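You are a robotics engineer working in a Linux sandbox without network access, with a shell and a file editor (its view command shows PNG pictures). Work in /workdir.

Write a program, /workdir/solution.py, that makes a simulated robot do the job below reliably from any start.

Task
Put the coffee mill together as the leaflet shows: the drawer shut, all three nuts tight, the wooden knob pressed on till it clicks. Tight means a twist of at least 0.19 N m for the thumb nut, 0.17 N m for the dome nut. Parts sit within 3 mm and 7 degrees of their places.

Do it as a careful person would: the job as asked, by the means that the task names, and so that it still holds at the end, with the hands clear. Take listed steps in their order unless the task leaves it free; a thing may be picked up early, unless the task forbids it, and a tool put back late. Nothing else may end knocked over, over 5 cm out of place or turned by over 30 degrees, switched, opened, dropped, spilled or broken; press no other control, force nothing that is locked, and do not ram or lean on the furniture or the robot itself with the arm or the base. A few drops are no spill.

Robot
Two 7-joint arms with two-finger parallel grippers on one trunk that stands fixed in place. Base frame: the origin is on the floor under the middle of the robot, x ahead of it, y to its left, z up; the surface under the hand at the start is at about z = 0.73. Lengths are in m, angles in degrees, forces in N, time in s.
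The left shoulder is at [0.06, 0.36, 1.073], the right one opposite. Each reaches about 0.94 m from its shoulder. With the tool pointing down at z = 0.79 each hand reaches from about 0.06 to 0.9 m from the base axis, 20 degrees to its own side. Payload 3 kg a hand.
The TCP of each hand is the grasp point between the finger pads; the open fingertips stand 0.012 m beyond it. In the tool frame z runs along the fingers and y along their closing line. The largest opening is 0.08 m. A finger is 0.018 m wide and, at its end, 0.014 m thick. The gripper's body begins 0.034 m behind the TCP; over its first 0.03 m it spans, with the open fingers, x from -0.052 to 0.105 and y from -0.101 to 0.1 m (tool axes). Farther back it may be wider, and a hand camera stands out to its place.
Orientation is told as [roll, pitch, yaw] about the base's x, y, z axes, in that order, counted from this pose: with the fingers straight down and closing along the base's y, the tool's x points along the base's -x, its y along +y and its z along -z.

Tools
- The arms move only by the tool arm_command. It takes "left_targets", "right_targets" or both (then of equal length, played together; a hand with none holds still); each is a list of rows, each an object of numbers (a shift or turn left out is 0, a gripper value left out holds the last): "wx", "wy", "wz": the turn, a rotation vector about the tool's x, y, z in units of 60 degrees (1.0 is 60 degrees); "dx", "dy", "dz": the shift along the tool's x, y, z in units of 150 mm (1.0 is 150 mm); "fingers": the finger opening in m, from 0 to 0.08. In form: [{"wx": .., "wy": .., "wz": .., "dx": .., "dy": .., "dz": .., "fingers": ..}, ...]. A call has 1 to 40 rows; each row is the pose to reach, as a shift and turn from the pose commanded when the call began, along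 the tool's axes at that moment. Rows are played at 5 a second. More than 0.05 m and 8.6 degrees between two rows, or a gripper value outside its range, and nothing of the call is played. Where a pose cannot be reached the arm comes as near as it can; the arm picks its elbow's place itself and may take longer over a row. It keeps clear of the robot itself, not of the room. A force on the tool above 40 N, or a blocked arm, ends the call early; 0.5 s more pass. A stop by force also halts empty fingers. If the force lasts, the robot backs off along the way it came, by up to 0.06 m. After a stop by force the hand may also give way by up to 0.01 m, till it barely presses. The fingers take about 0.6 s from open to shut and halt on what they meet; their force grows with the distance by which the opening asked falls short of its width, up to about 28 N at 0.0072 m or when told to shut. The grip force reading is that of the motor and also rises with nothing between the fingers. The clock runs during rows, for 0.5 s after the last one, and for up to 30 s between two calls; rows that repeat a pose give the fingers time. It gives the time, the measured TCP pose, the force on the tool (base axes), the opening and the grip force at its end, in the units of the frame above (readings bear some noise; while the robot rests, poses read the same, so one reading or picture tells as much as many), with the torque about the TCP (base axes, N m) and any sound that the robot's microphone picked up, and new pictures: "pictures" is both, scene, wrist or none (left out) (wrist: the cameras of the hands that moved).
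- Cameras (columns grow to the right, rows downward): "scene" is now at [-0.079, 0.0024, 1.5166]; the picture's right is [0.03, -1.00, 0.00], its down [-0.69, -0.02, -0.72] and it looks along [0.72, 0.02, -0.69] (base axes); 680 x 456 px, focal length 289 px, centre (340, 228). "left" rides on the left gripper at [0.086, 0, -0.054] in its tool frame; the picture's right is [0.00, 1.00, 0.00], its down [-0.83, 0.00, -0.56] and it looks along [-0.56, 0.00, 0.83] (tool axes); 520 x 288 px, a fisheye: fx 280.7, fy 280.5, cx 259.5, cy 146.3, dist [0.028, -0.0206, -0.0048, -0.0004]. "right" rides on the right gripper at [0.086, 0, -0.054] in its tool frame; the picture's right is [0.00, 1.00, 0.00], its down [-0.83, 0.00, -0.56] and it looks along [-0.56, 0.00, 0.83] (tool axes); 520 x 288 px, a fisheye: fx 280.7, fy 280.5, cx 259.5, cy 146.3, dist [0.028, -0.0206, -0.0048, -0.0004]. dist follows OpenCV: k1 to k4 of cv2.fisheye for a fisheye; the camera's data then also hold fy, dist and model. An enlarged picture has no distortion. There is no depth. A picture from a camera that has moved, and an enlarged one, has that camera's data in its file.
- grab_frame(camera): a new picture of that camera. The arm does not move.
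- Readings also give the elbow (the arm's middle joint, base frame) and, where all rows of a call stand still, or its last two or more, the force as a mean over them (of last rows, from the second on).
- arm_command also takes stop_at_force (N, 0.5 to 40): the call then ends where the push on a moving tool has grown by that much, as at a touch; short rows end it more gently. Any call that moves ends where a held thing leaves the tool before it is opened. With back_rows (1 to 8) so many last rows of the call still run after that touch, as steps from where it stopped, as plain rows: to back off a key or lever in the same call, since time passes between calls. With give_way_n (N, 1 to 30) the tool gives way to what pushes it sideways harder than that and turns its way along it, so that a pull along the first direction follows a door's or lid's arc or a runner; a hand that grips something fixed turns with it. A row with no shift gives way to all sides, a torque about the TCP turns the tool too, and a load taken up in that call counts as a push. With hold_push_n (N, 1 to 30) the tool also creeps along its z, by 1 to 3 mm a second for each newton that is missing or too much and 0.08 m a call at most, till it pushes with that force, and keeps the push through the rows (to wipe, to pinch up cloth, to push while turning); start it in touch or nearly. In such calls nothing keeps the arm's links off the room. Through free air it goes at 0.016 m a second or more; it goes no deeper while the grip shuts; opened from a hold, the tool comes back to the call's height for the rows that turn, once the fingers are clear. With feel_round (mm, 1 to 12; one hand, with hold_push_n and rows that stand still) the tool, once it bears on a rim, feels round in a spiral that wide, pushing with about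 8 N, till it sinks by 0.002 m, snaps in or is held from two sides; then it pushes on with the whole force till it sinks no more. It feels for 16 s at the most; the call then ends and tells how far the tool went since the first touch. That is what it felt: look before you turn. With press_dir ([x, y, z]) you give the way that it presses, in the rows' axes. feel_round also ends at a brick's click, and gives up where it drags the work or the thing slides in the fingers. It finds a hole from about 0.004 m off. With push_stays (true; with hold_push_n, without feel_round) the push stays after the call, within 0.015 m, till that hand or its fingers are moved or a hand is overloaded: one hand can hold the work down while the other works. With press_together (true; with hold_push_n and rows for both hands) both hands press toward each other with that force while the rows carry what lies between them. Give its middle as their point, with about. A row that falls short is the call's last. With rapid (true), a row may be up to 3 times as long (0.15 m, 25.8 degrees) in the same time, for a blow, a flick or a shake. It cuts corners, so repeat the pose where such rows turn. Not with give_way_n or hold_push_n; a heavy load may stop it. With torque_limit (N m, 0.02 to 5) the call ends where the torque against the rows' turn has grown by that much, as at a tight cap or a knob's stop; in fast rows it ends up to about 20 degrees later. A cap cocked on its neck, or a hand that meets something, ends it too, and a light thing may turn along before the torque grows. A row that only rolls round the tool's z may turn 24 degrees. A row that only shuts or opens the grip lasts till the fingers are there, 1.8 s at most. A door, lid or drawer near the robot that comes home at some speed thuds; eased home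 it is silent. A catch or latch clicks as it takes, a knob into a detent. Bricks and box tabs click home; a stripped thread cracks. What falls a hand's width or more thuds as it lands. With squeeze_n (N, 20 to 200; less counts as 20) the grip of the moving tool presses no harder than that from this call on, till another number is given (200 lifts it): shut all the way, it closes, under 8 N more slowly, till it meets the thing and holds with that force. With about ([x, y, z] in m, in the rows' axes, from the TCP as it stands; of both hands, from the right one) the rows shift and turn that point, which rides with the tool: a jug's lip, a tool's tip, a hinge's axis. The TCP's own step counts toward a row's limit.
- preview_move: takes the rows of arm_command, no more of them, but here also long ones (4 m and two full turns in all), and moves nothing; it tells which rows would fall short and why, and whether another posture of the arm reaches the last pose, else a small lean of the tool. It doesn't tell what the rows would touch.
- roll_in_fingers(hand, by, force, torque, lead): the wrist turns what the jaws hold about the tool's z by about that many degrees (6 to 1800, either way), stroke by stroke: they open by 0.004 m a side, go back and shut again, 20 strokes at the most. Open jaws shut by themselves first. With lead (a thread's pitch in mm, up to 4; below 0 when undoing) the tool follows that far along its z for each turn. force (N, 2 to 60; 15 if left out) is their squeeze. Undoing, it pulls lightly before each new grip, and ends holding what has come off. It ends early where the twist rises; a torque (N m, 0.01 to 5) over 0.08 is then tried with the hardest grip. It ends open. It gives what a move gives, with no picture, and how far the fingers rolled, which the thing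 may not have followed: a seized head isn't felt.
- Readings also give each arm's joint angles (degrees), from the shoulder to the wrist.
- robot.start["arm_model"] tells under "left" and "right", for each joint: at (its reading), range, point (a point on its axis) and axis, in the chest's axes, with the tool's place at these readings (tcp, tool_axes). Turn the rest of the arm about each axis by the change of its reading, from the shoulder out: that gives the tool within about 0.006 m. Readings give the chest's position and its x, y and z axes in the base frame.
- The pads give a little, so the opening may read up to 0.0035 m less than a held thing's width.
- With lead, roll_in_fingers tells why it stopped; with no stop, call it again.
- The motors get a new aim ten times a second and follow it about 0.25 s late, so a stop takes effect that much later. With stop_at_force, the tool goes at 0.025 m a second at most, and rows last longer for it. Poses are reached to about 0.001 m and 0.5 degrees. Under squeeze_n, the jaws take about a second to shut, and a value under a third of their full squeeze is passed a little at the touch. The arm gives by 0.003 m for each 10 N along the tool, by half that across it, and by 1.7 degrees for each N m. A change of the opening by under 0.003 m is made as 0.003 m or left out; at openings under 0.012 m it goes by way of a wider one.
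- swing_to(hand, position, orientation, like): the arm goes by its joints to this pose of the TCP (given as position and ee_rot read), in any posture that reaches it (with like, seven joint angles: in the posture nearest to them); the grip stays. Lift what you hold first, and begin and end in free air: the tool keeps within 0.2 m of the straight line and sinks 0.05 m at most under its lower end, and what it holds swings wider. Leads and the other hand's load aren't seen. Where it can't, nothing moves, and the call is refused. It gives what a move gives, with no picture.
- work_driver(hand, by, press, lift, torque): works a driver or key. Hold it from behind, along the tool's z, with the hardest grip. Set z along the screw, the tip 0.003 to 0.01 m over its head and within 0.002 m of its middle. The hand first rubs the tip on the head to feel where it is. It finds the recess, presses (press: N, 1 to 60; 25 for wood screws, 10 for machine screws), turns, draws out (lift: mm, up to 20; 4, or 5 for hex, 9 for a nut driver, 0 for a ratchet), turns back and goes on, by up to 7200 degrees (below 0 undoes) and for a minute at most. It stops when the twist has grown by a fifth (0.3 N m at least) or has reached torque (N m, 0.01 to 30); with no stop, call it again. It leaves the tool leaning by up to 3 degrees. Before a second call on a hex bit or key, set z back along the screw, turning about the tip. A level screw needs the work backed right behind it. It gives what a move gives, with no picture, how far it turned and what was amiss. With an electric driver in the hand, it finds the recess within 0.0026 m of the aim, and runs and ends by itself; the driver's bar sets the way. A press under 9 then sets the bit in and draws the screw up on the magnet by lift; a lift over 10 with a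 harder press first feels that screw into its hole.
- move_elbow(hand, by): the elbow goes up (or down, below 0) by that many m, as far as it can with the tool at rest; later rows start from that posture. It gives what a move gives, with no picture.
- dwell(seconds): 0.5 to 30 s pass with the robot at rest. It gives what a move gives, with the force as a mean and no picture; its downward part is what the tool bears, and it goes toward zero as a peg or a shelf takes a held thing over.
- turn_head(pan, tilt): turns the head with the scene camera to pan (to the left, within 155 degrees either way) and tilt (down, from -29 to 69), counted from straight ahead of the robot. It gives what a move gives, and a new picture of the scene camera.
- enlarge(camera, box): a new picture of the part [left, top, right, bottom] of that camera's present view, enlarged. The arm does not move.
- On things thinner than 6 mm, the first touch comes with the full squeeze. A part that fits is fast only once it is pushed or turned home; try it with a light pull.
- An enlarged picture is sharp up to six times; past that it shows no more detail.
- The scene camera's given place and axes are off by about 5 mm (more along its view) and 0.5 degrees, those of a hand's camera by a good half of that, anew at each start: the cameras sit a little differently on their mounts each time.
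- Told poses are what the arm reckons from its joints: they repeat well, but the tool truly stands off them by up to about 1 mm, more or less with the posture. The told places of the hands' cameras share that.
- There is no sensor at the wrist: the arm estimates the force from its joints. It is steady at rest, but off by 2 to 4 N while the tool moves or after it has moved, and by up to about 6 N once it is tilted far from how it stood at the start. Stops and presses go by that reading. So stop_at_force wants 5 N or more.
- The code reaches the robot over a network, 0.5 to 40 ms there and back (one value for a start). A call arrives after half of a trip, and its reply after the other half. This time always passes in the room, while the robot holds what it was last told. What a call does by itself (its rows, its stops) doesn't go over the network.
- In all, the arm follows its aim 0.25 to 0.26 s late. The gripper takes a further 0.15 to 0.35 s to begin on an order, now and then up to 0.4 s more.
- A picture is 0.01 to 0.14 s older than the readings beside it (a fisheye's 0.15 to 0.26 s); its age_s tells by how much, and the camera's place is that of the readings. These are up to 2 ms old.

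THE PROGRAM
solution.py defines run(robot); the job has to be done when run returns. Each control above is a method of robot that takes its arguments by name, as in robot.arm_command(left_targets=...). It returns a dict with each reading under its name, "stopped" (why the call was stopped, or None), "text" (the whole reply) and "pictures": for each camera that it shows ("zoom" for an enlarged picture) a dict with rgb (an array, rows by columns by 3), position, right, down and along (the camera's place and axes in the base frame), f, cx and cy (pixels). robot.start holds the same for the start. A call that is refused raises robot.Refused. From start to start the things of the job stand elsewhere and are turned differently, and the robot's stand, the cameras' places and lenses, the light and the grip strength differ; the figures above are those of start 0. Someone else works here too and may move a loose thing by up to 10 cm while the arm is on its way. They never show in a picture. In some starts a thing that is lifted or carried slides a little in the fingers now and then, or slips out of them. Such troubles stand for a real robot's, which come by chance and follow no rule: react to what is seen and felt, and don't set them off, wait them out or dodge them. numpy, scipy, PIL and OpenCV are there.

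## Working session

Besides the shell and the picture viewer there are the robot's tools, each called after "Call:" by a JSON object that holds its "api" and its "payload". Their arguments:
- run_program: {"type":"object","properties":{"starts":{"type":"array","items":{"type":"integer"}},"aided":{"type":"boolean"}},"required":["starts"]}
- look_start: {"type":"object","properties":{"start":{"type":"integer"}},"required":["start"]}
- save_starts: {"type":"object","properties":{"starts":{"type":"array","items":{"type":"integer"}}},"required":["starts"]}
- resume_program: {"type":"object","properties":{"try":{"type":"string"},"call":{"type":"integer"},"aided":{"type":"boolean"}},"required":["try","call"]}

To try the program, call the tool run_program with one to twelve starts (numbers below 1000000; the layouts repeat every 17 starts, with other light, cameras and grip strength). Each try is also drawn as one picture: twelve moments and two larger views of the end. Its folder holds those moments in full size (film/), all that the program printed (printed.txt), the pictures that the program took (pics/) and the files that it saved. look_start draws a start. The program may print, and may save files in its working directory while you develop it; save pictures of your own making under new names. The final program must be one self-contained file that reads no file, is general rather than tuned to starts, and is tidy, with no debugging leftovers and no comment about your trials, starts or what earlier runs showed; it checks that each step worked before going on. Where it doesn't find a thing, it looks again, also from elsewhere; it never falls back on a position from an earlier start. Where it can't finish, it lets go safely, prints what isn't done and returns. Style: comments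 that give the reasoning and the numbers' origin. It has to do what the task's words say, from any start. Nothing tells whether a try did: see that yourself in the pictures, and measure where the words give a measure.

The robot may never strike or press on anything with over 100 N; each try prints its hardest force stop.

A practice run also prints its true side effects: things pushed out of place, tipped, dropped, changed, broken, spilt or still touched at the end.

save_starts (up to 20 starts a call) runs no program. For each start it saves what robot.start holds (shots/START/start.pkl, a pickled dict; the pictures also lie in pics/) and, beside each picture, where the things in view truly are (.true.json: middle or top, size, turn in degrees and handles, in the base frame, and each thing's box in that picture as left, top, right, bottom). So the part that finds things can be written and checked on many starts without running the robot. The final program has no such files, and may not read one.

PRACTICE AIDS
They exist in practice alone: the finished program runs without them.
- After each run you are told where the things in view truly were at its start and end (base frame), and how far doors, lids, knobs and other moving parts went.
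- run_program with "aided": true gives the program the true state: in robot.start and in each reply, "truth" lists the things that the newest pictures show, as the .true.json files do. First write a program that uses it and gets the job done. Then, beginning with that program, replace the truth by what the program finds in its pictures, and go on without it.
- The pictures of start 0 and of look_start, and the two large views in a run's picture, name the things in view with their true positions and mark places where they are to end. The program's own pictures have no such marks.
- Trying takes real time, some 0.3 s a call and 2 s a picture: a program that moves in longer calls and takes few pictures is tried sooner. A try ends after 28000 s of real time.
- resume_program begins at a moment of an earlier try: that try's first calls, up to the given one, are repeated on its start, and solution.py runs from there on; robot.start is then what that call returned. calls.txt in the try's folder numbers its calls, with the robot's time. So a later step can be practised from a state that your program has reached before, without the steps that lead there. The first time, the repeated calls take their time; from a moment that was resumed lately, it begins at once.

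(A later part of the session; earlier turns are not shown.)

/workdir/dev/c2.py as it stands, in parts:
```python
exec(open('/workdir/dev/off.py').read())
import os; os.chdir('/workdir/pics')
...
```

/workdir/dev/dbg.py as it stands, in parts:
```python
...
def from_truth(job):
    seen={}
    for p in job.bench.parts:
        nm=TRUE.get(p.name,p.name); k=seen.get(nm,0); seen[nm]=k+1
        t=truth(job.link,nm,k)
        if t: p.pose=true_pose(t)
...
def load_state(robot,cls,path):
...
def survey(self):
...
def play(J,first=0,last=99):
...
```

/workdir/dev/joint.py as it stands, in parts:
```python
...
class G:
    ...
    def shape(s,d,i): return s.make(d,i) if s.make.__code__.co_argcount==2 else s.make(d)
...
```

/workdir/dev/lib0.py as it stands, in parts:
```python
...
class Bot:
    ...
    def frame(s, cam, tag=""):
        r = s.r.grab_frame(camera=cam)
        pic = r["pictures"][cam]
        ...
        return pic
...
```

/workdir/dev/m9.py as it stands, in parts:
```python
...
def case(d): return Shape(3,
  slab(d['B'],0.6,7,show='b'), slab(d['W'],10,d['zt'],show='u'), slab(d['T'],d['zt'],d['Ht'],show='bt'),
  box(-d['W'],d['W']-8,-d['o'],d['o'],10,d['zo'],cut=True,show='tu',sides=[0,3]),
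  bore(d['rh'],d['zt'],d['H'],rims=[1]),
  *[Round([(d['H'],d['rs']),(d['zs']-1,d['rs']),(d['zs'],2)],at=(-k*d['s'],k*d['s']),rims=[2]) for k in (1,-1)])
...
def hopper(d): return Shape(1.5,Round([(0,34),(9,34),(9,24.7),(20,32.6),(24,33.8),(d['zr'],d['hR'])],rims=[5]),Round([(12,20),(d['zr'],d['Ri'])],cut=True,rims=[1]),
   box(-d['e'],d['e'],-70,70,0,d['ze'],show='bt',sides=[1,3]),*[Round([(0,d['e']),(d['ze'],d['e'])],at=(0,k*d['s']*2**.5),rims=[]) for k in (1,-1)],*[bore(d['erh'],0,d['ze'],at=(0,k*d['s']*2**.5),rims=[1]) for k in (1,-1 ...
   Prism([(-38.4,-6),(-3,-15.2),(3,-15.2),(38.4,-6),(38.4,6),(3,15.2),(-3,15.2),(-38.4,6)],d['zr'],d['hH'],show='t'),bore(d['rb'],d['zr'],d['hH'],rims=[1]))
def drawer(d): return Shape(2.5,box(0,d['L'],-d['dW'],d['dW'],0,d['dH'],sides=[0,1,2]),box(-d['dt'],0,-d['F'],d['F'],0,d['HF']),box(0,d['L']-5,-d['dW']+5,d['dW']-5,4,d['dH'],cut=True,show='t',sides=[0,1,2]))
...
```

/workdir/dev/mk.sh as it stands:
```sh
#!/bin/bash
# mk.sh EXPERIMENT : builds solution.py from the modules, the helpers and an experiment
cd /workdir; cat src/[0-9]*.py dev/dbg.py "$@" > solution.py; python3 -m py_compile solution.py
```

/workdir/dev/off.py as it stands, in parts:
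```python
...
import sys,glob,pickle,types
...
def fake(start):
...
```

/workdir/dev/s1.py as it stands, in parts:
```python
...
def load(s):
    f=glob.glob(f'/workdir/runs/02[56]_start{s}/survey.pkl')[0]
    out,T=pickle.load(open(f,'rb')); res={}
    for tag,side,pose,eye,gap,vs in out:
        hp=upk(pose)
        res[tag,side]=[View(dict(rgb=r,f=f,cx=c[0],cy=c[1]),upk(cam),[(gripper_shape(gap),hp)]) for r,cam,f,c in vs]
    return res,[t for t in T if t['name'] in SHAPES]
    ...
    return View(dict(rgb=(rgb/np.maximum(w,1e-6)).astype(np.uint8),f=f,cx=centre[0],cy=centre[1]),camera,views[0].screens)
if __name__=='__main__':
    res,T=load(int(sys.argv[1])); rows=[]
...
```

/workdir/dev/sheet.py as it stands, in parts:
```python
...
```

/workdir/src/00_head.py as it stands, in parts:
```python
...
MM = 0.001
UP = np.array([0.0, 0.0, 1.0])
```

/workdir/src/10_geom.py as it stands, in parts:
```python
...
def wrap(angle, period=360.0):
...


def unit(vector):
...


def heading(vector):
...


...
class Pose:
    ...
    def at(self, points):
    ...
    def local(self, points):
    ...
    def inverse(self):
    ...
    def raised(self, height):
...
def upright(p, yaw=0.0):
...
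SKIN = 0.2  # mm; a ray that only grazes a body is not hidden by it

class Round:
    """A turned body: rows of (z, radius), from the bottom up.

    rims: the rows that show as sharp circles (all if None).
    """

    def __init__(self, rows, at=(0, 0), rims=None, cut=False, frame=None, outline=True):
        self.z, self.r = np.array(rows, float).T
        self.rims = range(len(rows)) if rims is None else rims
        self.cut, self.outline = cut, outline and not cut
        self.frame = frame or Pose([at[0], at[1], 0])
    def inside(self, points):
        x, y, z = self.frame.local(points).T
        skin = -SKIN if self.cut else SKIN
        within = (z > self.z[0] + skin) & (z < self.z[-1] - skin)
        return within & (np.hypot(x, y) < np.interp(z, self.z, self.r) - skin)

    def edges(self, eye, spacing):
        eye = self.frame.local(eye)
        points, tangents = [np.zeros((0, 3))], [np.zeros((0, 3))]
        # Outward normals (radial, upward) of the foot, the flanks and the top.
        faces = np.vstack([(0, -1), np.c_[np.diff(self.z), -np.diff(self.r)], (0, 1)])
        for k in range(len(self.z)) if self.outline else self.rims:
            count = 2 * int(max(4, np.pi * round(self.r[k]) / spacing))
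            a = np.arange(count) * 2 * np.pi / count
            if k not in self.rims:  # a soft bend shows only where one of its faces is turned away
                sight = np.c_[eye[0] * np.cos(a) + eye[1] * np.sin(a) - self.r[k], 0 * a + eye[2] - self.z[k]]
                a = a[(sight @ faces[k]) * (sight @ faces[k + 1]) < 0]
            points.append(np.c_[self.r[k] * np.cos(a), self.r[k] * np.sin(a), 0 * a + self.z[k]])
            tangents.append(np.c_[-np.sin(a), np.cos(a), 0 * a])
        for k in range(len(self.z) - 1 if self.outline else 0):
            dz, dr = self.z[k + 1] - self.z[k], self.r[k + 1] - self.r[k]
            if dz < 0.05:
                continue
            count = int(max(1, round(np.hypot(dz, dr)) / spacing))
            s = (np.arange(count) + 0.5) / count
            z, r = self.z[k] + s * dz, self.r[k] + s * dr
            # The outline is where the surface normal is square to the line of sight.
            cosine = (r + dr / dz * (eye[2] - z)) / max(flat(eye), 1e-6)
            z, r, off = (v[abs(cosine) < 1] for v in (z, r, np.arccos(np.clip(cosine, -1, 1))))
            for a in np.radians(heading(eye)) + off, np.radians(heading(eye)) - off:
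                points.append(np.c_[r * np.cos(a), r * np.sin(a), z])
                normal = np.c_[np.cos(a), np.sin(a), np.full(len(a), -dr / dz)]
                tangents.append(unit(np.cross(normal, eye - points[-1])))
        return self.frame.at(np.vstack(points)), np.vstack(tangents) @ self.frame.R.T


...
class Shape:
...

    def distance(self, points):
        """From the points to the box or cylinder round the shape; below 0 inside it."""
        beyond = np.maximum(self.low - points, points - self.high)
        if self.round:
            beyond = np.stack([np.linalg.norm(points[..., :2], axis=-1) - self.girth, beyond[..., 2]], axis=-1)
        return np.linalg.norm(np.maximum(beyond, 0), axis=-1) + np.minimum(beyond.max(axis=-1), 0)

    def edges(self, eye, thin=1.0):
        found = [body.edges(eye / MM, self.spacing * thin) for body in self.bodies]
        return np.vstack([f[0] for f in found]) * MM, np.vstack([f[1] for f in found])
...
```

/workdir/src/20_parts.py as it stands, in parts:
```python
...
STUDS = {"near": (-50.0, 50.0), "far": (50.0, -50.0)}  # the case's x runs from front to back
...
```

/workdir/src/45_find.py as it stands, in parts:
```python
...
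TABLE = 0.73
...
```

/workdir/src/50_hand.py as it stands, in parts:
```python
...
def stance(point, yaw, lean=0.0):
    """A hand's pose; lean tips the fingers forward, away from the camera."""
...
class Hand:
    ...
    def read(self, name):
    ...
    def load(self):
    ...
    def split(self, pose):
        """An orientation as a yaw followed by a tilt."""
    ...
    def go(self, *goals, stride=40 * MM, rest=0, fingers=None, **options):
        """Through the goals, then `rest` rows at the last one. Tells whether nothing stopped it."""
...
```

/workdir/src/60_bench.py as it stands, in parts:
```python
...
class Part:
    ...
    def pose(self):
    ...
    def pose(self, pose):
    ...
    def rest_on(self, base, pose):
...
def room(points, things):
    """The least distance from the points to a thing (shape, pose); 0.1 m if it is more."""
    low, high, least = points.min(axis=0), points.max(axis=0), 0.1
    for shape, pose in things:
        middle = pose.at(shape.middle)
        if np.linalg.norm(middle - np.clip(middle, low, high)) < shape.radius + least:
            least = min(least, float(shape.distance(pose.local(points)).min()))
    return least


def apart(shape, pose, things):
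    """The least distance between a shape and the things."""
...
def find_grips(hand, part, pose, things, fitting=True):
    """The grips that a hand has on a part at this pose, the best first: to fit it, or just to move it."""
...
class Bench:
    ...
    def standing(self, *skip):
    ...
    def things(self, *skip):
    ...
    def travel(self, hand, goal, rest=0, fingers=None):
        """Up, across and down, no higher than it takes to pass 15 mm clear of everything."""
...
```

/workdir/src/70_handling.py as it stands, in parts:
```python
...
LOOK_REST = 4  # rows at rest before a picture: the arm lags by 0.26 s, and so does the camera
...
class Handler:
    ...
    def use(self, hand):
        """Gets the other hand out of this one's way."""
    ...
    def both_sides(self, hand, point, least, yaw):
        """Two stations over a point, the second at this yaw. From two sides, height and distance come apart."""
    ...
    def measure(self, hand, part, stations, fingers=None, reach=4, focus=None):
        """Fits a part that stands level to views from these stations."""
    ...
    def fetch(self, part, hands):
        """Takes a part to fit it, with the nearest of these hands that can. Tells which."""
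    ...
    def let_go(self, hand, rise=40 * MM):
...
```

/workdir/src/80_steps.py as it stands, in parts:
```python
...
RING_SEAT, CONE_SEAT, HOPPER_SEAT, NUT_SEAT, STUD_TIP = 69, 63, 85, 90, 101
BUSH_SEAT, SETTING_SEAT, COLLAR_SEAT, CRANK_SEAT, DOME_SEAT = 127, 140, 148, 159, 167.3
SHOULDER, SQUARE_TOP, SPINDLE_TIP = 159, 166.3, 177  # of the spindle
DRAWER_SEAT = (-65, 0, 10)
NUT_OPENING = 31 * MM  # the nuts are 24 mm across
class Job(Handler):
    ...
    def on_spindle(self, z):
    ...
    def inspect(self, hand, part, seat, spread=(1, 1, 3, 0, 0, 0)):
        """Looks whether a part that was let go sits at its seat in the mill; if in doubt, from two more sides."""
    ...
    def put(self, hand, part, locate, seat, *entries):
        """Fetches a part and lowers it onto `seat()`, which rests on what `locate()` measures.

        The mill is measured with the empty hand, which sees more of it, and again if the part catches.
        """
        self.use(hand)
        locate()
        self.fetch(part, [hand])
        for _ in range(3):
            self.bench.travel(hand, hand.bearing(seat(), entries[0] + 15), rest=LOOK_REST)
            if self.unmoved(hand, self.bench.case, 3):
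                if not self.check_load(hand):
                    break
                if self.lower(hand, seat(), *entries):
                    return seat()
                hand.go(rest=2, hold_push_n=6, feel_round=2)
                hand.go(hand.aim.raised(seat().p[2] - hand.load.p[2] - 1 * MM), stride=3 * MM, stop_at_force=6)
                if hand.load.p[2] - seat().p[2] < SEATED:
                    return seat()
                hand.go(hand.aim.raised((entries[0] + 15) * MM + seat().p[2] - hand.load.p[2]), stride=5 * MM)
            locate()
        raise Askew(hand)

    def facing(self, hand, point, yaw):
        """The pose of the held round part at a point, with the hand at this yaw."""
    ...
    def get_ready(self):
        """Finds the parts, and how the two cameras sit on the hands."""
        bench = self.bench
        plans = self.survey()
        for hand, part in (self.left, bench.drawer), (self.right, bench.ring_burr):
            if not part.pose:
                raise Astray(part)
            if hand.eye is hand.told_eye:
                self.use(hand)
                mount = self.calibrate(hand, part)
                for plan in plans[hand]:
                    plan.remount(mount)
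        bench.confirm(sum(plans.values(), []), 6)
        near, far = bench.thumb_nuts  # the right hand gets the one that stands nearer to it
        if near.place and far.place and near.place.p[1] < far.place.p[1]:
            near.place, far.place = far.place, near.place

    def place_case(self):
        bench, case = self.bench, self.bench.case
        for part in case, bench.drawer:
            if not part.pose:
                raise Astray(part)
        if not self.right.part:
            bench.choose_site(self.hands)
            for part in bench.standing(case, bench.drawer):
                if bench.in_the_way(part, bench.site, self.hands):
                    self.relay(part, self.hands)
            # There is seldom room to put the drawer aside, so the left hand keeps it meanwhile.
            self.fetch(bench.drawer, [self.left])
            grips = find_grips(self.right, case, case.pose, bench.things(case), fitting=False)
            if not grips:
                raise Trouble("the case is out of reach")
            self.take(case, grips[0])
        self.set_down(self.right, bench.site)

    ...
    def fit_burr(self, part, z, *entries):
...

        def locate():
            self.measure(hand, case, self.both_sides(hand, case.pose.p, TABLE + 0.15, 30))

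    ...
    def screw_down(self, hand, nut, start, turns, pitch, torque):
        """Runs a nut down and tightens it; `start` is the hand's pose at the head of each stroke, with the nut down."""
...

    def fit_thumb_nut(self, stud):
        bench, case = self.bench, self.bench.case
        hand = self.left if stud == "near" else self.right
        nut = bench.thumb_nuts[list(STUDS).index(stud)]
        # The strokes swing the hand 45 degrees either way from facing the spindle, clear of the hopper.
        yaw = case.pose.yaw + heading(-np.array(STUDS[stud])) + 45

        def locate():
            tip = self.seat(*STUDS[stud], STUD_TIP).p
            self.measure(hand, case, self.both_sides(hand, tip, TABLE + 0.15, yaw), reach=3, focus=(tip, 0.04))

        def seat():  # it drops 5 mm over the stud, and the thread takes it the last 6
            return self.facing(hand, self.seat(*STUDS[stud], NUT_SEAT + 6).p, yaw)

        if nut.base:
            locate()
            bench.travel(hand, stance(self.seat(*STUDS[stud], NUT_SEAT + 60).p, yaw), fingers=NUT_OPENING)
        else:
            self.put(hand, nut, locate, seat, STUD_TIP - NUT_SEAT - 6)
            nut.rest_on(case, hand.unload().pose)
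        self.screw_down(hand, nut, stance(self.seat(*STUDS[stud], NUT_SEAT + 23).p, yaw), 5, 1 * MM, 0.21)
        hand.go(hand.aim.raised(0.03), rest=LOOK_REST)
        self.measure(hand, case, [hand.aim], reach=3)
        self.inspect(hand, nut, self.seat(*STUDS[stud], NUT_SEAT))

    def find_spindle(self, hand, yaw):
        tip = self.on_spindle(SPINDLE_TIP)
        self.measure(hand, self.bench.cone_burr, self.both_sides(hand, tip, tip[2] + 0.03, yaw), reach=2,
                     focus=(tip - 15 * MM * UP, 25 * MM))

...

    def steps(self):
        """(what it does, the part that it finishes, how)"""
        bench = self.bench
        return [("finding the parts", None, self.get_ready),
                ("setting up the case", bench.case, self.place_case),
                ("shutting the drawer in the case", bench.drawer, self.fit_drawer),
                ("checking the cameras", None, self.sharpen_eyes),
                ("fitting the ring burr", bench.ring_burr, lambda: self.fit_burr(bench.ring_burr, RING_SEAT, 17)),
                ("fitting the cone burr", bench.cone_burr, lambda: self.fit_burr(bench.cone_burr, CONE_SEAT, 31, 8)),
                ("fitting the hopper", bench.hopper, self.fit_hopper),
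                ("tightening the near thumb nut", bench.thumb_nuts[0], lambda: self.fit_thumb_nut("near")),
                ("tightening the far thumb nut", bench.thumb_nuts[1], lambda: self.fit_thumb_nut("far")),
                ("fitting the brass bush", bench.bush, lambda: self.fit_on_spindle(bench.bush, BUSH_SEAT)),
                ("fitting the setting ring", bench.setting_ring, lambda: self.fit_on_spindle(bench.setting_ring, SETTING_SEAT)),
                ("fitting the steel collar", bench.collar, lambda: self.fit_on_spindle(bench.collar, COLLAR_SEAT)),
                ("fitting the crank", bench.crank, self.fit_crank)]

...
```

Call:
{"api": "resume_program", "payload": {"try": "027_start0", "call": 176, "aided": true}}

```text
start 0: the program ran to its end; ended at 471 s after 125 calls; force stops 0; side effects: none; picture: runs/028_start0/film.png
truly, at the start (base frame, m): mill case middle [0.783, -0.041, 0.78], turned -117.0 degrees; mill drawer middle [0.632, 0.194, 0.753], turned -83.0 degrees; ring burr middle [0.616, -0.068, 0.742], turned -84.0 degrees; cone burr middle [0.604, -0.199, 0.787], turned -89.0 degrees; copper hopper middle [0.818, 0.169, 0.753], turned -71.0 degrees; brass bush middle [0.634, -0.135, 0.736], turned -117.0 degrees; setting ring middle [0.693, -0.293, 0.734], turned -83.0 degrees; steel collar middle [0.605, -0.297, 0.735], turned -72.0 degrees; crank middle [0.747, -0.256, 0.743], turned -93.0 degrees; thumb nut middle [0.596, 0.309, 0.741], turned -80.0 degrees; thumb nut middle [0.763, 0.297, 0.741], turned -89.0 degrees; dome nut middle [0.779, -0.36, 0.741], turned -83.0 degrees; wooden knob middle [0.927, -0.17, 0.75], turned -80.0 degrees
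truly, at the end (base frame, m): mill case middle [0.653, 0.08, 0.78], turned -90.0 degrees; mill drawer middle [0.632, 0.08, 0.763], turned -90.0 degrees; ring burr middle [0.653, 0.08, 0.811], turned -108.0 degrees; cone burr middle [0.653, 0.08, 0.85], turned -90.0 degrees; copper hopper middle [0.802, 0.09, 0.753], turned -70.0 degrees; brass bush middle [0.634, -0.135, 0.736], turned -117.0 degrees; setting ring middle [0.693, -0.293, 0.734], turned -83.0 degrees; steel collar middle [0.605, -0.297, 0.735], turned -72.0 degrees; crank middle [0.747, -0.256, 0.743], turned -93.0 degrees; thumb nut middle [0.596, 0.309, 0.741], turned -80.0 degrees; thumb nut middle [0.763, 0.297, 0.741], turned -89.0 degrees; dome nut middle [0.779, -0.36, 0.741], turned -83.0 degrees; wooden knob middle [0.927, -0.17, 0.75], turned -80.0 degrees
53.65,81.11,729.76 r[0.0, 0.0, -0.12]) d[-0.97, 2.19, -0.24] sup[0.95, 0.74, 0.96]
no hand can get at the hopper; trying again
  RECOVER t426 call 264
  fit[22] case (653.86,81.10,729.70 r[0.0, 0.0, -0.13]) d[-0.79, -0.01, -0.06] sup[0.96, 0.77, 0.96]
  fit[23] case (653.86,81.10,729.70 r[0.0, 0.0, -0.13]) d[0.2, -0.01, -0.06] sup[0.97, 0.77, 0.96]
no hand can get at the hopper; trying again
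  RECOVER t440 call 276
  fit[25] case (653.60,80.98,729.57 r[0.0, 0.0, -0.14]) d[0.74, -1.12, -0.13] sup[0.91, 0.85, 0.96]
  fit[26] case (653.60,80.97,729.57 r[0.0, 0.0, -0.14]) d[-0.26, -0.12, -0.13] sup[0.91, 0.85, 0.97]
no hand can get at the hopper; trying again
  RECOVER t455 call 288
  fit[28] case (653.62,80.88,729.62 r[0.0, 0.0, -0.09]) d[0.03, -0.1, 0.05] sup[0.94, 0.86, 0.97]
  fit[29] case (653.62,80.88,729.62 r[0.0, 0.0, -0.09]) d[0.03, -0.1, 0.05] sup[0.95, 0.86, 0.97]
Traceback (most recent call last):
  File "solution.py", line 1735, in play
    try: J.attempt(step)
         ~~~~~~~~~^^^^^^
  File "solution.py", line 1589, in attempt
    raise trouble
  File "solution.py", line 1586, in attempt
    return step()
  File "solution.py", line 1455, in fit_hopper
    place = self.put(hand, hopper, locate, seat, SPINDLE_TIP - HOPPER_SEAT, STUD_TIP - HOPPER_SEAT)
  File "solution.py", line 1329, in put
    self.fetch(part, [hand])
    ~~~~~~~~~~^^^^^^^^^^^^^^
  File "solution.py", line 1249, in fetch
    self.relay(part, hands)
    ~~~~~~~~~~^^^^^^^^^^^^^
  File "solution.py", line 1235, in relay
    raise Trouble(f"no hand can get at the {part.name}")
<run_path>.Trouble: no hand can get at the hopper

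   T steel collar [0.605, -0.297, 0.735] yaw 18.0 tilt 0 [0.73, 0.74]
   T setting ring [0.693, -0.293, 0.734] yaw 7.0 tilt 0 [0.73, 0.738]
   T copper hopper [0.802, 0.09, 0.753] yaw 20.0 tilt 0 [0.73, 0.777]
   T brass bush [0.634, -0.135, 0.736] yaw -27.0 tilt 0 [0.73, 0.743]
   T wooden knob [0.927, -0.17, 0.75] yaw 10.0 tilt 0 [0.73, 0.77]
   T cone burr [0.653, 0.08, 0.85] yaw 0.0 tilt 0 [0.793, 0.907]
   T dome nut [0.779, -0.36, 0.741] yaw 7.0 tilt 0 [0.73, 0.753]
   T crank [0.747, -0.256, 0.743] yaw -3.0 tilt 0 [0.73, 0.756]
   T mill case [0.653, 0.08, 0.78] yaw 0.0 tilt 0 [0.73, 0.831]
   T mill drawer [0.632, 0.08, 0.763] yaw 0.0 tilt 0 [0.74, 0.786]
   T thumb nut [0.596, 0.309, 0.741] yaw 10.0 tilt 0 [0.73, 0.752]
   T thumb nut [0.763, 0.297, 0.741] yaw 1.0 tilt 0 [0.73, 0.752]
   T ring burr [0.653, 0.08, 0.811] yaw -18.0 tilt 0 [0.799, 0.823]
```

```bash
cd /workdir; cut -c1-200 runs/028_start0/printed.txt | head -50; python3 dev/sheet.py 3 450 runs/028_start0/v0*recover.jpg runs/028_start0/v01*plan.jpg 2>&1 | tail -1; ls runs/028_start0/*.jpg | tr '\n' ' '
```

```text
#5 fitting the cone burr
  fit[1] case (653.21,80.28,729.74 r[0.0, 0.0, -0.1]) d[0.02, 0.05, -0.01] sup[0.89, 0.95]
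  fit[2] case (653.21,80.28,729.74 r[0.0, 0.0, -0.09]) d[0.02, 0.05, -0.01] sup[0.89, 0.95]
  take cone burr right t304 (603.96,-198.78,818.00 r[0.0, 0.0, 31.51])
  fit[3] cone (604.05,-199.08,730.25 r[0.0, 0.0, 1.1]) d[0.1, -0.3, 0.25] sup[0.79, 0.78]
  fit[4] cone (604.05,-199.08,730.25 r[0.0, 0.0, 1.1]) d[0.1, -0.3, 0.25] sup[0.79, 0.77]
  fit[5] cone (604.68,-198.70,729.91 r[0.0, 0.0, 1.1]) d[0.63, 0.38, -0.34] sup[0.76]
  taken gap 0.01 28.3
  fit[6] case (652.94,80.21,729.75 r[0.0, 0.0, -0.1]) d[-0.27, -0.07, 0.01] sup[0.95]
  load[7] cone burr (0.32,0.61,-88.95 r[0.29, 0.29, -31.3]) seen d [0.47, -0.45, 0.28] [-0.15, -0.14, -0.01] [0.88, 0.72, 0.75]  gap 0.01
  lowered cone burr: 0.41 above, F [-0.1, -0.5, 4.0]
  fit[8] cone (653.88,80.04,793.26 r[0.0, 0.0, -0.1]) d[0.67, -0.24, 0.53] sup[0.87]
   T cone burr [0.653, 0.08, 0.85] yaw 0.0 tilt 0 [0.793, 0.907]
   T mill case [0.653, 0.08, 0.78] yaw 0.0 tilt 0 [0.73, 0.831]
== state 5 call 215 t 346.9 cpu 3
#6 fitting the hopper
  fit[9] case (653.68,80.97,729.64 r[0.0, 0.0, -0.13]) d[0.47, -0.31, -0.1] sup[0.95, 0.85, 0.97]
  fit[10] case (653.68,80.97,729.64 r[0.0, 0.0, -0.13]) d[0.47, 0.69, -0.1] sup[0.96, 0.86, 0.96]
  take hopper left t359 (819.55,169.60,780.00 r[0.0, 36.0, -161.46])
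  fit[11] hopper (817.87,168.87,730.17 r[0.0, 0.0, 18.69]) d[0.32, 0.26, 0.17] sup[0.97]
  fit[12] hopper (817.88,168.87,730.17 r[0.0, 0.0, 18.69]) d[-1.67, -0.73, 0.17] sup[0.97]
  fit[13] hopper (817.25,168.68,730.23 r[0.0, 0.0, 18.69]) d[-0.62, -0.19, 0.06] sup[0.06]
the hopper was not where it should be; trying again
  RECOVER t374 call 228
   T copper hopper [0.802, 0.09, 0.753] yaw 20.0 tilt 0 [0.73, 0.777]
  survey t406 []
  fit[19] case (653.65,81.11,729.75 r[0.0, 0.0, -0.12]) d[-0.97, 0.2, -0.25] sup[0.96, 0.74, 0.95]
  fit[20] case (653.65,81.11,729.76 r[0.0, 0.0, -0.12]) d[-0.97, 2.19, -0.24] sup[0.95, 0.74, 0.96]
no hand can get at the hopper; trying again
  RECOVER t426 call 264
  fit[22] case (653.86,81.10,729.70 r[0.0, 0.0, -0.13]) d[-0.79, -0.01, -0.06] sup[0.96, 0.77, 0.96]
  fit[23] case (653.86,81.10,729.70 r[0.0, 0.0, -0.13]) d[0.2, -0.01, -0.06] sup[0.97, 0.77, 0.96]
no hand can get at the hopper; trying again
  RECOVER t440 call 276
  fit[25] case (653.60,80.98,729.57 r[0.0, 0.0, -0.14]) d[0.74, -1.12, -0.13] sup[0.91, 0.85, 0.96]
  fit[26] case (653.60,80.97,729.57 r[0.0, 0.0, -0.14]) d[-0.26, -0.12, -0.13] sup[0.91, 0.85, 0.97]
no hand can get at the hopper; trying again
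  RECOVER t455 call 288
  fit[28] case (653.62,80.88,729.62 r[0.0, 0.0, -0.09]) d[0.03, -0.1, 0.05] sup[0.94, 0.86, 0.97]
  fit[29] case (653.62,80.88,729.62 r[0.0, 0.0, -0.09]) d[0.03, -0.1, 0.05] sup[0.95, 0.86, 0.97]
Traceback (most recent call last):
  File "solution.py", line 1735, in play
    try: J.attempt(step)
         ~~~~~~~~~^^^^^^
  File "solution.py", line 1589, in attempt
    raise trouble
  File "solution.py", line 1586, in attempt
    return step()
  File "solution.py", line 1455, in fit_hopper
    place = self.put(hand, hopper, locate, seat, SPINDLE_TIP - HOPPER_SEAT, STUD_TIP - HOPPER_SEAT)
runs/028_start0/v001_case.jpg runs/028_start0/v002_case.jpg runs/028_start0/v003_cone.jpg runs/028_start0/v004_cone.jpg runs/028_start0/v005_cone.jpg runs/028_start0/v006_case.jpg runs/028_start0/v007_held.jpg runs/028_start0/v008_cone.jpg runs/028_start0/v009_case.jpg runs/028_start0/v010_case.jpg runs/028_start0/v011_hopper.jpg runs/028_start0/v012_hopper.jpg runs/028_start0/v013_hopper.jpg runs/028_start0/v014_recover.jpg runs/028_start0/v015_plan.jpg runs/028_start0/v016_plan.jpg runs/028_start0/v017_plan.jpg runs/028_start0/v018_plan.jpg runs/028_start0/v019_case.jpg runs/028_start0/v020_case.jpg runs/028_start0/v021_recover.jpg runs/028_start0/v022_case.jpg runs/028_start0/v023_case.jpg runs/028_start0/v024_recover.jpg runs/028_start0/v025_case.jpg runs/028_start0/v026_case.jpg runs/028_start0/v027_recover.jpg runs/028_start0/v028_case.jpg runs/028_start0/v029_case.jpg runs/028_start0/v030_fail.jpg 
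```

View /workdir/pics/sheet.png

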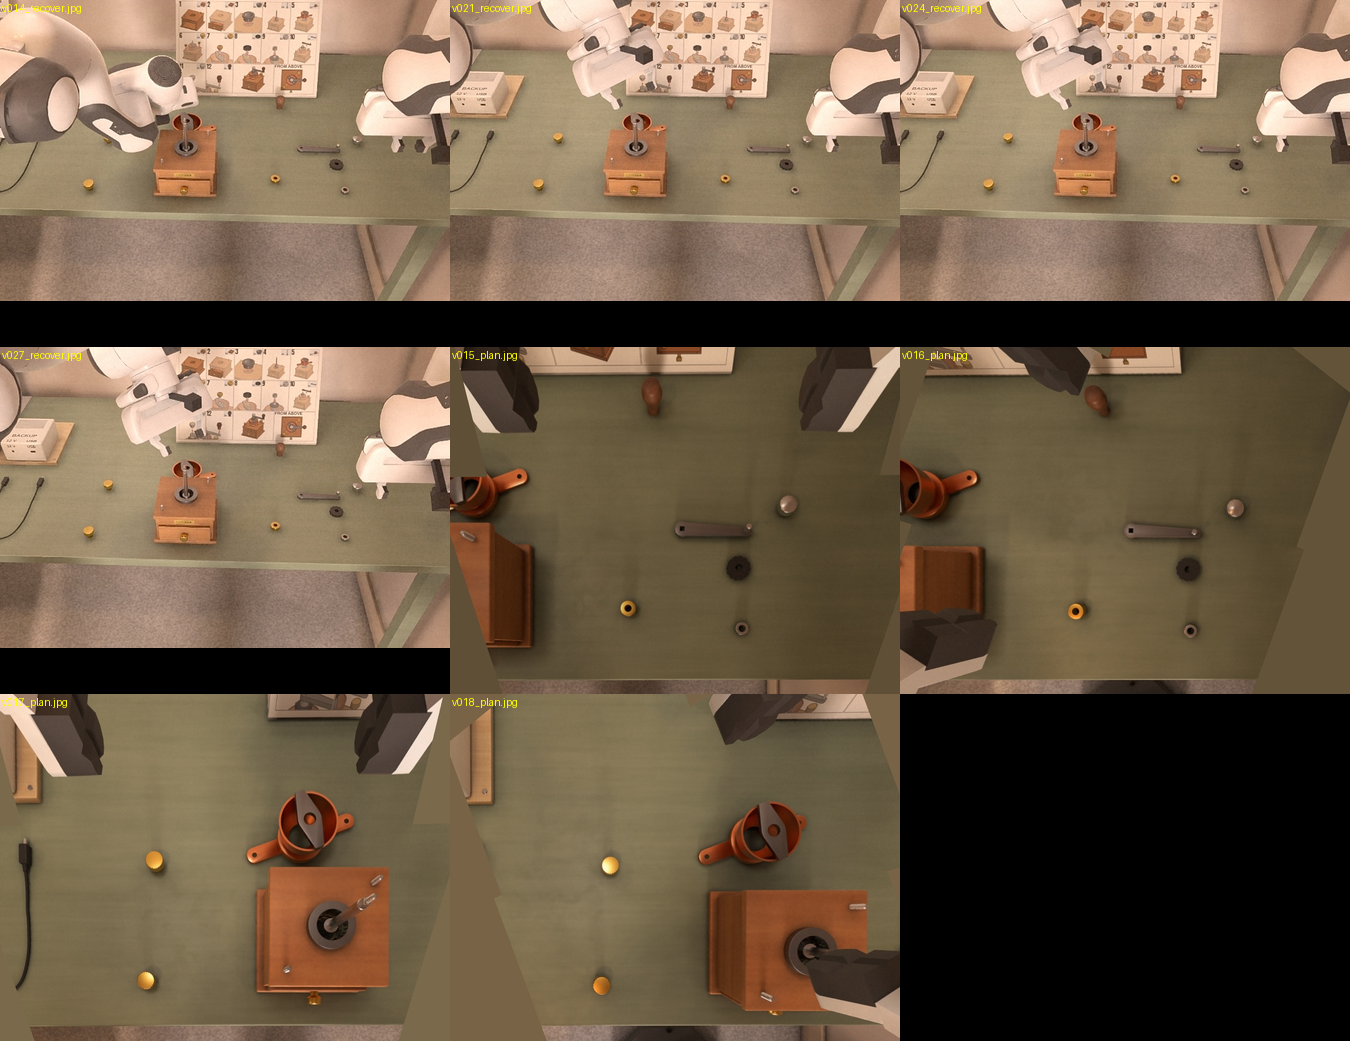

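```bash
cd /workdir; python3 - <<'E'
def sub(f,a,b,n=1):
    s=open(f).read(); assert a in s,(f,a); open(f,'w').write(s.replace(a,b,n))
f='src/10_geom.py'
sub(f,'''

class Round:''','''

def block_distance(aside, above):
    """From points to a block, given how far they lie beyond its sides and its ends; below 0 inside it."""
    return np.hypot(np.maximum(aside, 0), np.maximum(above, 0)) + np.minimum(np.maximum(aside, above), 0)


class Round:''')
sub(f,'''    def edges(self, eye, spacing):
        eye = self.frame.local(eye)
''','''    def distance(self, points):
        """Pins count as 24 mm thick, so that they cannot pass between the points that stand for a hand."""
        x, y, z = self.frame.local(points).T[..., None]
        radii = np.maximum(np.maximum(self.r[:-1], self.r[1:]), 12)
        return block_distance(np.hypot(x, y) - radii, np.maximum(self.z[:-1] - z, z - self.z[1:])).min(axis=1)

    def edges(self, eye, spacing):
        eye = self.frame.local(eye)
''')
sub(f,'''        skin = -SKIN if self.cut else SKIN
        outward = unit(np.c_[self.steps[:, 1], -self.steps[:, 0]])
        beyond = points[:, :2] @ outward.T - np.sum(self.corners * outward, axis=1)
        return (beyond < -skin).all(axis=1) & (points[:, 2] > self.z0 + skin) & (points[:, 2] < self.z1 - skin)
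''','''        return np.maximum(*self.beyond(points)) < (SKIN if self.cut else -SKIN)

    def distance(self, points):
        return block_distance(*self.beyond(points))

    def beyond(self, points):
        outward = unit(np.c_[self.steps[:, 1], -self.steps[:, 0]])
        aside = outward @ points[:, :2].T - np.sum(self.corners * outward, axis=1, keepdims=True)
        return aside.max(axis=0), np.maximum(self.z0 - points[:, 2], points[:, 2] - self.z1)
''')
sub(f,'''        """From the points to the box or cylinder round the shape; below 0 inside it."""
        beyond = np.maximum(self.low - points, points - self.high)
        if self.round:
            beyond = np.stack([np.linalg.norm(points[..., :2], axis=-1) - self.girth, beyond[..., 2]], axis=-1)
        return np.linalg.norm(np.maximum(beyond, 0), axis=-1) + np.minimum(beyond.max(axis=-1), 0)
''','''        """From the nearest of the points to the shape, its hollows filled; below 0 inside it."""
        rough = np.linalg.norm(points - np.clip(points, self.low, self.high), axis=1)
        if rough.min() > 40 * MM:
            return float(rough.min())
        near = points[rough <= 50 * MM] / MM
        return min(50, *(float(body.distance(near).min()) for body in self.bodies if not body.cut)) * MM
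''')
f='src/60_bench.py'
sub(f,"float(shape.distance(pose.local(points)).min())","shape.distance(pose.local(points))")
E
cat > dev/p1.py <<'E'
exec(open('/workdir/dev/off.py').read())
import collections
def layout(s):
    out,T=pickle.load(open(glob.glob(f'/workdir/runs/02[56]_start{s}/survey.pkl')[0],'rb')); return T
class Sim(Job):
    log=[]
    def take(self,part,grip):
        h=grip.hand; part.held=True; h.part,h.grip,h.held=part,grip,grip.pose.inverse(); g=part.pose@grip.pose
        self.log.append((part.name,h.side[0],round(h.split(g)[0]),round(g.tilt)))
    def set_down(self,hand,pose):
        hand.part.pose=pose; hand.part.held=False; hand.part=None; self.log.append(('->',np.round(pose.p[:2],2).tolist(),round(pose.yaw)))
def setup(s):
    r=fake(0); r.start['truth']=layout(s); J=Sim(r); from_truth(J); B=J.bench
    a,b=B.thumb_nuts
    if a.place.p[1]<b.place.p[1]: a.place,b.place=b.place,a.place
    return J
def order(J):
    B=J.bench; L,R=J.left,J.right
    return [(B.ring_burr,R,(0,0,69,0)),(B.cone_burr,R,(0,0,63,0)),(B.hopper,L,(0,0,85,45)),(B.thumb_nuts[0],L,(-50,50,90,0)),(B.thumb_nuts[1],R,(50,-50,90,0)),
      (B.bush,R,(0,0,127,0)),(B.setting_ring,R,(0,0,140,0)),(B.collar,R,(0,0,148,0)),(B.crank,R,(0,0,159,0)),(B.dome_nut,R,(0,0,167,0)),(B.knob,R,(0,-92,168,0))]
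def snapshot(J): return [(p.base,p.place,p.held) for p in J.bench.parts]
def restore(J,S):
    for p,(a,b,c) in zip(J.bench.parts,S): p.base,p.place,p.held=a,b,c
    for h in J.hands: h.part=None
def shifted(J,part,rng):
    while True:
        a,r=rng.uniform(0,6.283),rng.uniform(.05,.1); P=part.pose.shifted([r*np.cos(a),r*np.sin(a),0]); H=P.at(part.shape.hull)
        if H[:,0].min()>.55 and H[:,0].max()<.94 and P.p[1]>-.42 and apart(part.shape,P,J.bench.things(part))>.015: return P
if __name__=='__main__':
  N=int(sys.argv[1]); rng=np.random.default_rng(1); bad=collections.Counter(); tot=collections.Counter()
  for s in map(int,sys.argv[2:]):
    J=setup(s); B=J.bench; t0=time.process_time(); J.log.clear()
    J.place_case(); B.case.done=True; J.left.part=None; B.drawer.held=False; B.drawer.rest_on(B.case,J.seat(*DRAWER_SEAT))
    base=[x for x in J.log if x[0] not in('drawer',)]; fails=[]; t1=time.process_time()-t0
    for part,hand,seat in order(J):
        S=snapshot(J)
        for k in range(N):
            part.pose=P=shifted(J,part,rng); tot[part.name]+=1
            try: J.fetch(part,[hand])
            except Trouble as e:
                bad[part.name]+=1; th=B.things(part)
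                why='reach' if not any(find_grips(h,part,P,[],False) for h in J.hands) else 'mill' if not any(find_grips(h,part,P,[(q.shape,q.pose) for q in B.standing(part) if q.base or q is B.case],False) for h in J.hands) else 'parts' if not any(find_grips(h,part,P,th,False) for h in J.hands) else 'spot'
                fails.append(f"{part.name.split()[-2:][0]}({P.p[0]:.2f},{P.p[1]:.2f}){why}")
            restore(J,S)
        J.log.clear()
        try: J.fetch(part,[hand])
        except Trouble as e: print('!!',e)
        if len(J.log)>1: base+=J.log[:-1]
        hand.part=None; part.held=False; part.rest_on(B.case,J.seat(*seat))
    print(s,f'{t1:.0f}s {time.process_time()-t0:.0f}s',' '.join(str(x[0])+str(x[1:]).replace(' ','').replace("'",'') for x in base),'\n   F',' '.join(fails),flush=True)
  print({k:f'{bad[k]}/{tot[k]}' for k in tot})
E
(OMP_NUM_THREADS=1 python3 dev/p1.py 3 0 1 2 3 4 5 6 7 8 > /tmp/a.txt 2>&1 &  OMP_NUM_THREADS=1 python3 dev/p1.py 3 9 10 11 12 13 14 15 16 > /tmp/b.txt 2>&1; wait); cat /tmp/a.txt /tmp/b.txt
```

```text
0 6s 17s case(r,-27,0) ->([0.65,0.09],0) thumb nut(l,-20,0) ->([0.57,-0.06],41) wooden knob(r,177,46) ->([0.77,-0.18],10) 
   F hopper(0.87,0.11)mill
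1 6s 13s case(r,-22,0) ->([0.65,0.08],0) thumb nut(l,-23,0) ->([0.57,0.22],31) dome nut(r,211,46) ->([0.77,-0.36],-36) wooden knob(r,6,15) ->([0.77,-0.28],-39) 
   F dome(0.93,-0.28)parts
2 5s 16s case(r,4,15) ->([0.65,0.1],0) thumb nut(l,-56,0) ->([0.59,-0.06],-34) 
   F 
3 5s 11s case(r,-17,0) ->([0.65,0.03],0) thumb nut(l,-23,0) ->([0.57,0.22],1) wooden knob(r,163,35) ->([0.77,-0.18],4) 
   F 
4 7s 12s case(r,-1,0) ->([0.65,0.03],0) thumb nut(l,-21,0) ->([0.57,0.22],30) 
   F 
5 5s 14s case(r,-30,0) ->([0.65,0.04],0) thumb nut(l,-22,0) ->([0.59,0.2],-47) wooden knob(r,157,35) ->([0.77,-0.26],22) 
   F 
6 6s 13s case(r,-19,0) ->([0.63,0.09],0) thumb nut(l,60,0) ->([0.69,-0.08],-1) crank(r,104,0) ->([0.77,-0.08],0) 
   F thumb(0.76,0.08)mill
7 5s 13s case(r,-4,0) ->([0.65,0.03],0) thumb nut(l,-21,0) ->([0.57,0.22],-13) brass bush(r,13,15) ->([0.77,-0.16],14) dome nut(r,32,15) ->([0.77,-0.32],35) wooden knob(r,156,20) ->([0.77,-0.28],-9) 
   F 
8 4s 14s case(r,-29,0) ->([0.65,0.07],0) thumb nut(l,-18,0) ->([0.57,0.22],-57) dome nut(r,31,15) ->([0.77,-0.34],21) wooden knob(r,176,35) ->([0.77,-0.2],-26) 
   F 
{'ring burr': '0/27', 'cone burr': '0/27', 'hopper': '1/27', 'thumb nut': '1/54', 'brass bush': '0/27', 'setting ring': '0/27', 'steel collar': '0/27', 'crank': '0/27', 'dome nut': '1/27', 'wooden knob': '0/27'}
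9 6s 17s case(r,15,0) ->([0.65,0.04],0) thumb nut(l,-20,0) ->([0.59,0.2],-50) wooden knob(r,177,20) ->([0.77,-0.18],34) 
   F hopper(0.86,0.08)mill
10 6s 16s case(r,30,15) ->([0.65,0.03],0) thumb nut(l,-26,0) ->([0.59,0.2],-31) 
   F 
11 6s 14s case(r,10,0) ->([0.65,0.03],0) thumb nut(l,-25,0) ->([0.59,0.2],-59) dome nut(r,48,15) ->([0.77,-0.32],27) wooden knob(r,22,15) ->([0.77,-0.26],29) 
   F 
12 6s 16s case(r,3,0) ->([0.65,0.05],0) thumb nut(l,-22,0) ->([0.59,0.2],-38) brass bush(r,32,15) ->([0.77,-0.12],32) crank(r,169,35) ->([0.73,-0.08],0) 
   F 
13 6s 16s case(r,14,0) ->([0.65,0.03],0) thumb nut(l,-20,0) ->([0.57,0.22],-19) wooden knob(r,182,35) ->([0.77,-0.16],34) 
   F wooden(0.90,-0.06)reach
14 7s 16s case(r,-1,0) ->([0.65,0.05],0) thumb nut(l,-21,0) ->([0.59,0.2],-10) dome nut(r,31,15) ->([0.77,-0.34],26) wooden knob(r,195,20) ->([0.77,-0.14],16) 
   F wooden(0.92,-0.13)reach
15 5s 13s case(r,1,15) ->([0.65,0.04],0) thumb nut(l,-21,0) ->([0.57,0.22],-5) wooden knob(r,176,35) ->([0.77,-0.2],19) 
   F 
16 6s 10s case(r,0,0) ->([0.65,0.05],0) thumb nut(l,-29,0) ->([0.57,0.22],14) dome nut(r,18,15) ->([0.77,-0.32],-2) wooden knob(r,23,15) ->([0.77,-0.26],-26) 
   F 
{'ring burr': '0/24', 'cone burr': '0/24', 'hopper': '1/24', 'thumb nut': '0/48', 'brass bush': '0/24', 'setting ring': '0/24', 'steel collar': '0/24', 'crank': '0/24', 'dome nut': '0/24', 'wooden knob': '2/24'}
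```

```bash
cd /workdir; python3 - <<'E'
def sub(f,a,b,n=1):
    s=open(f).read(); assert a in s,(f,a); open(f,'w').write(s.replace(a,b,n))
def cut(f,a,b,new):
    s=open(f).read(); i=s.index(a); j=s.index(b,i) if b else len(s); open(f,'w').write(s[:i]+new+s[j:])
f='src/80_steps.py'
cut(f,"    def fit_thumb_nut(","    def find_spindle(",'''    def fit_thumb_nut(self, nut, stud, turner):
        """The nuts stand on the left, so the left hand sets both on; only the right one can turn the far one."""
        bench, case = self.bench, self.bench.case
        # The strokes swing the hand 45 degrees either way from facing the spindle, clear of the hopper.
        yaw = case.pose.yaw + heading(-np.array(stud)) + 45

        def locate(hand):
            tip = self.seat(*stud, STUD_TIP).p
            self.measure(hand, case, self.both_sides(hand, tip, TABLE + 0.15, yaw), reach=3, focus=(tip, 0.04))

        def seat():  # it drops 5 mm over the stud, and the thread takes it the last 6
            return self.facing(self.left, self.seat(*stud, NUT_SEAT + 6).p, yaw)

        if not nut.base:
            nut.rest_on(case, self.put(self.left, nut, locate, seat, STUD_TIP - NUT_SEAT - 6))
            self.let_go(self.left)
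        self.use(turner)
        locate(turner)
        start = stance(self.seat(*stud, NUT_SEAT + 23).p, yaw)
        bench.travel(turner, start.raised(25 * MM), fingers=NUT_OPENING)
        self.screw_down(turner, nut, start, 5, 1 * MM, 0.21)
        turner.go(turner.aim.raised(0.03), rest=LOOK_REST)
        self.measure(turner, case, [turner.aim], reach=3)
        self.inspect(turner, nut, self.seat(*stud, NUT_SEAT))

''')
sub(f,"`locate()` measures","`locate(hand)` measures")
sub(f,"        self.use(hand)\n        locate()\n","        self.use(hand)\n        locate(hand)\n")
sub(f,"            locate()\n        raise Askew","            locate(hand)\n        raise Askew")
sub(f,"        def locate():\n            self.measure(hand, case, self.both_sides(hand, case.pose.p","        def locate(hand):\n            self.measure(hand, case, self.both_sides(hand, case.pose.p")
sub(f,"        def locate():\n            over =","        def locate(hand):\n            over =")
cut(f,"    def find_spindle(","    def steps(",'''    def find_spindle(self, hand, yaw=30):
        tip = self.on_spindle(SPINDLE_TIP)
        self.measure(hand, self.bench.cone_burr, self.both_sides(hand, tip, tip[2] + 0.03, yaw), reach=2,
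                     focus=(tip - 15 * MM * UP, 25 * MM))

    def fit_on_spindle(self, part, z):
        hand = self.right
        place = self.put(hand, part, self.find_spindle, lambda: self.facing(hand, self.on_spindle(z), 30),
                         SPINDLE_TIP - z, SHOULDER - z)
        self.let_go(hand)
        self.inspect(hand, part, place)

    def fit_crank(self):
        bench, hand = self.bench, self.right

        def seat():
            yaw = bench.case.pose.yaw + wrap(bench.cone_burr.pose.yaw - bench.case.pose.yaw, 90)
            return upright(self.on_spindle(CRANK_SEAT), yaw)

        place = self.put(hand, bench.crank, lambda hand: self.find_spindle(hand, bench.case.pose.yaw + 90), seat,
                         SPINDLE_TIP - CRANK_SEAT, SQUARE_TOP - CRANK_SEAT)
        self.let_go(hand)
        self.inspect(hand, bench.crank, place, (1, 1, 3, 1, 1, 3))

''')
sub(f,'''lambda: self.fit_thumb_nut("near")),''','''lambda: self.fit_thumb_nut(bench.thumb_nuts[0], STUDS["near"], self.left)),''')
sub(f,'''lambda: self.fit_thumb_nut("far")),''','''lambda: self.fit_thumb_nut(bench.thumb_nuts[1], STUDS["far"], self.right)),''')
cut(f,"        near, far = bench.thumb_nuts","\n    def place_case","")
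E
cat > dev/x16.py <<'E'
def run(robot):
    KEEP[0]=0; play(load_state(robot,Job,'/workdir/runs/028_start0/state_5.pkl'),6)
E
dev/mk.sh dev/x16.py
```

```text
(no output)
```

Call:
{"api": "resume_program", "payload": {"try": "028_start0", "call": 215, "aided": true}}

```text
start 0: the program ran to its end; ended at 1318 s after 459 calls; force stops 1, the hardest at 40 N; side effects: none; picture: runs/029_start0/film.png
truly, at the start (base frame, m): mill case middle [0.783, -0.041, 0.78], turned -117.0 degrees; mill drawer middle [0.632, 0.194, 0.753], turned -83.0 degrees; ring burr middle [0.616, -0.068, 0.742], turned -84.0 degrees; cone burr middle [0.604, -0.199, 0.787], turned -89.0 degrees; copper hopper middle [0.818, 0.169, 0.753], turned -71.0 degrees; brass bush middle [0.634, -0.135, 0.736], turned -117.0 degrees; setting ring middle [0.693, -0.293, 0.734], turned -83.0 degrees; steel collar middle [0.605, -0.297, 0.735], turned -72.0 degrees; crank middle [0.747, -0.256, 0.743], turned -93.0 degrees; thumb nut middle [0.596, 0.309, 0.741], turned -80.0 degrees; thumb nut middle [0.763, 0.297, 0.741], turned -89.0 degrees; dome nut middle [0.779, -0.36, 0.741], turned -83.0 degrees; wooden knob middle [0.927, -0.17, 0.75], turned -80.0 degrees
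truly, at the end (base frame, m): mill case middle [0.653, 0.141, 0.78], turned -128.0 degrees; mill drawer middle [0.635, 0.155, 0.763], turned -128.0 degrees; ring burr middle [0.653, 0.141, 0.811], turned -145.0 degrees; cone burr middle [0.606, -0.199, 0.787], turned -90.0 degrees; copper hopper middle [0.653, 0.142, 0.838], turned 97.0 degrees; brass bush middle [0.634, -0.135, 0.736], turned -117.0 degrees; setting ring middle [0.693, -0.293, 0.734], turned -83.0 degrees; steel collar middle [0.605, -0.297, 0.735], turned -72.0 degrees; crank middle [0.747, -0.256, 0.743], turned -93.0 degrees; thumb nut middle [0.645, 0.212, 0.831], turned -106.0 degrees; thumb nut middle [0.661, 0.071, 0.831], turned 49.0 degrees; dome nut middle [0.779, -0.36, 0.741], turned -83.0 degrees; wooden knob middle [0.927, -0.17, 0.75], turned -80.0 degrees; black lead middle [0.656, 0.534, 0.732]; leaflet middle [1.073, -0.073, 0.863], turned -90.0 degrees; black plug middle [0.778, 0.486, 0.736], turned -90.0 degrees
se (652.63,80.55,730.02 r[0.0, 0.0, -3.72]) d[-0.63, 0.64, 0.21] sup[0.16, 0.18]
the case was not where it should be; trying again
  RECOVER t1170 call 588
   T mill case [0.657, 0.106, 0.78] yaw -11.0 tilt 0 [0.73, 0.831]
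  survey t1200 []
  fit[60] case (656.61,105.69,729.56 r[0.0, 0.0, -10.75]) d[0.85, -0.24, -0.44] sup[0.93, 0.85]
  fit[61] case (656.61,105.69,729.55 r[0.0, 0.0, -10.75]) d[-1.15, 0.76, -0.45] sup[0.93, 0.84]
  elbow right [0.33, -0.26, 1.22] -> [0.33, -0.25, 1.22] 1.5s
the thumb nut was not where it should be; trying again
  RECOVER t1269 call 635
   T thumb nut [0.645, 0.212, 0.831] yaw -16.0 tilt 0 [0.82, 0.842]
   T thumb nut [0.661, 0.071, 0.831] yaw 139.0 tilt 0 [0.82, 0.842]
solution.py", line 1599, in attempt
    self.recover(trouble)
    ~~~~~~~~~~~~^^^^^^^^^
  File "solution.py", line 1742, in recover
    _recover(self,trouble)
    ~~~~~~~~^^^^^^^^^^^^^^
  File "solution.py", line 1590, in recover
    self.survey()
    ~~~~~~~~~~~^^
  File "solution.py", line 1726, in survey
    r=_survey(self); row=[]
  File "solution.py", line 1132, in survey
    plans[hand] += [self.scan(hand, *station) for station in stations]
                    ~~~~~~~~~^^^^^^^^^^^^^^^^
  File "solution.py", line 1120, in scan
    self.bench.travel(hand, stance([x, y * side, z], yaw * side, lean), rest=LOOK_REST, fingers=WIDE)
    ~~~~~~~~~~~~~~~~~^^^^^^^^^^^^^^^^^^^^^^^^^^^^^^^^^^^^^^^^^^^^^^^^^^^^^^^^^^^^^^^^^^^^^^^^^^^^^^^^
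  File "solution.py", line 1036, in travel
    raise Trouble("a hand did not get where it was sent")
<run_path>.Trouble: a hand did not get where it was sent

   T dome nut [0.779, -0.36, 0.741] yaw 7.0 tilt 0 [0.73, 0.753]
   T mill drawer [0.635, 0.155, 0.763] yaw -38.0 tilt 0 [0.74, 0.786]
   T crank [0.747, -0.256, 0.743] yaw -3.0 tilt 0 [0.73, 0.756]
   T setting ring [0.693, -0.293, 0.734] yaw 7.0 tilt 0 [0.73, 0.738]
   T thumb nut [0.645, 0.212, 0.831] yaw -16.0 tilt 0 [0.82, 0.842]
   T thumb nut [0.661, 0.071, 0.831] yaw 139.0 tilt 0 [0.82, 0.842]
   T ring burr [0.653, 0.141, 0.811] yaw -55.0 tilt 0 [0.799, 0.823]
   T cone burr [0.606, -0.199, 0.787] yaw 0.0 tilt 0 [0.73, 0.844]
   T steel collar [0.605, -0.297, 0.735] yaw 18.0 tilt 0 [0.73, 0.74]
   T wooden knob [0.927, -0.17, 0.75] yaw 10.0 tilt 0 [0.73, 0.77]
   T mill case [0.653, 0.141, 0.78] yaw -38.0 tilt 0 [0.73, 0.831]
   T brass bush [0.634, -0.135, 0.736] yaw -27.0 tilt 0 [0.73, 0.743]
   T copper hopper [0.653, 0.142, 0.838] yaw 187.0 tilt 0 [0.815, 0.862]
```

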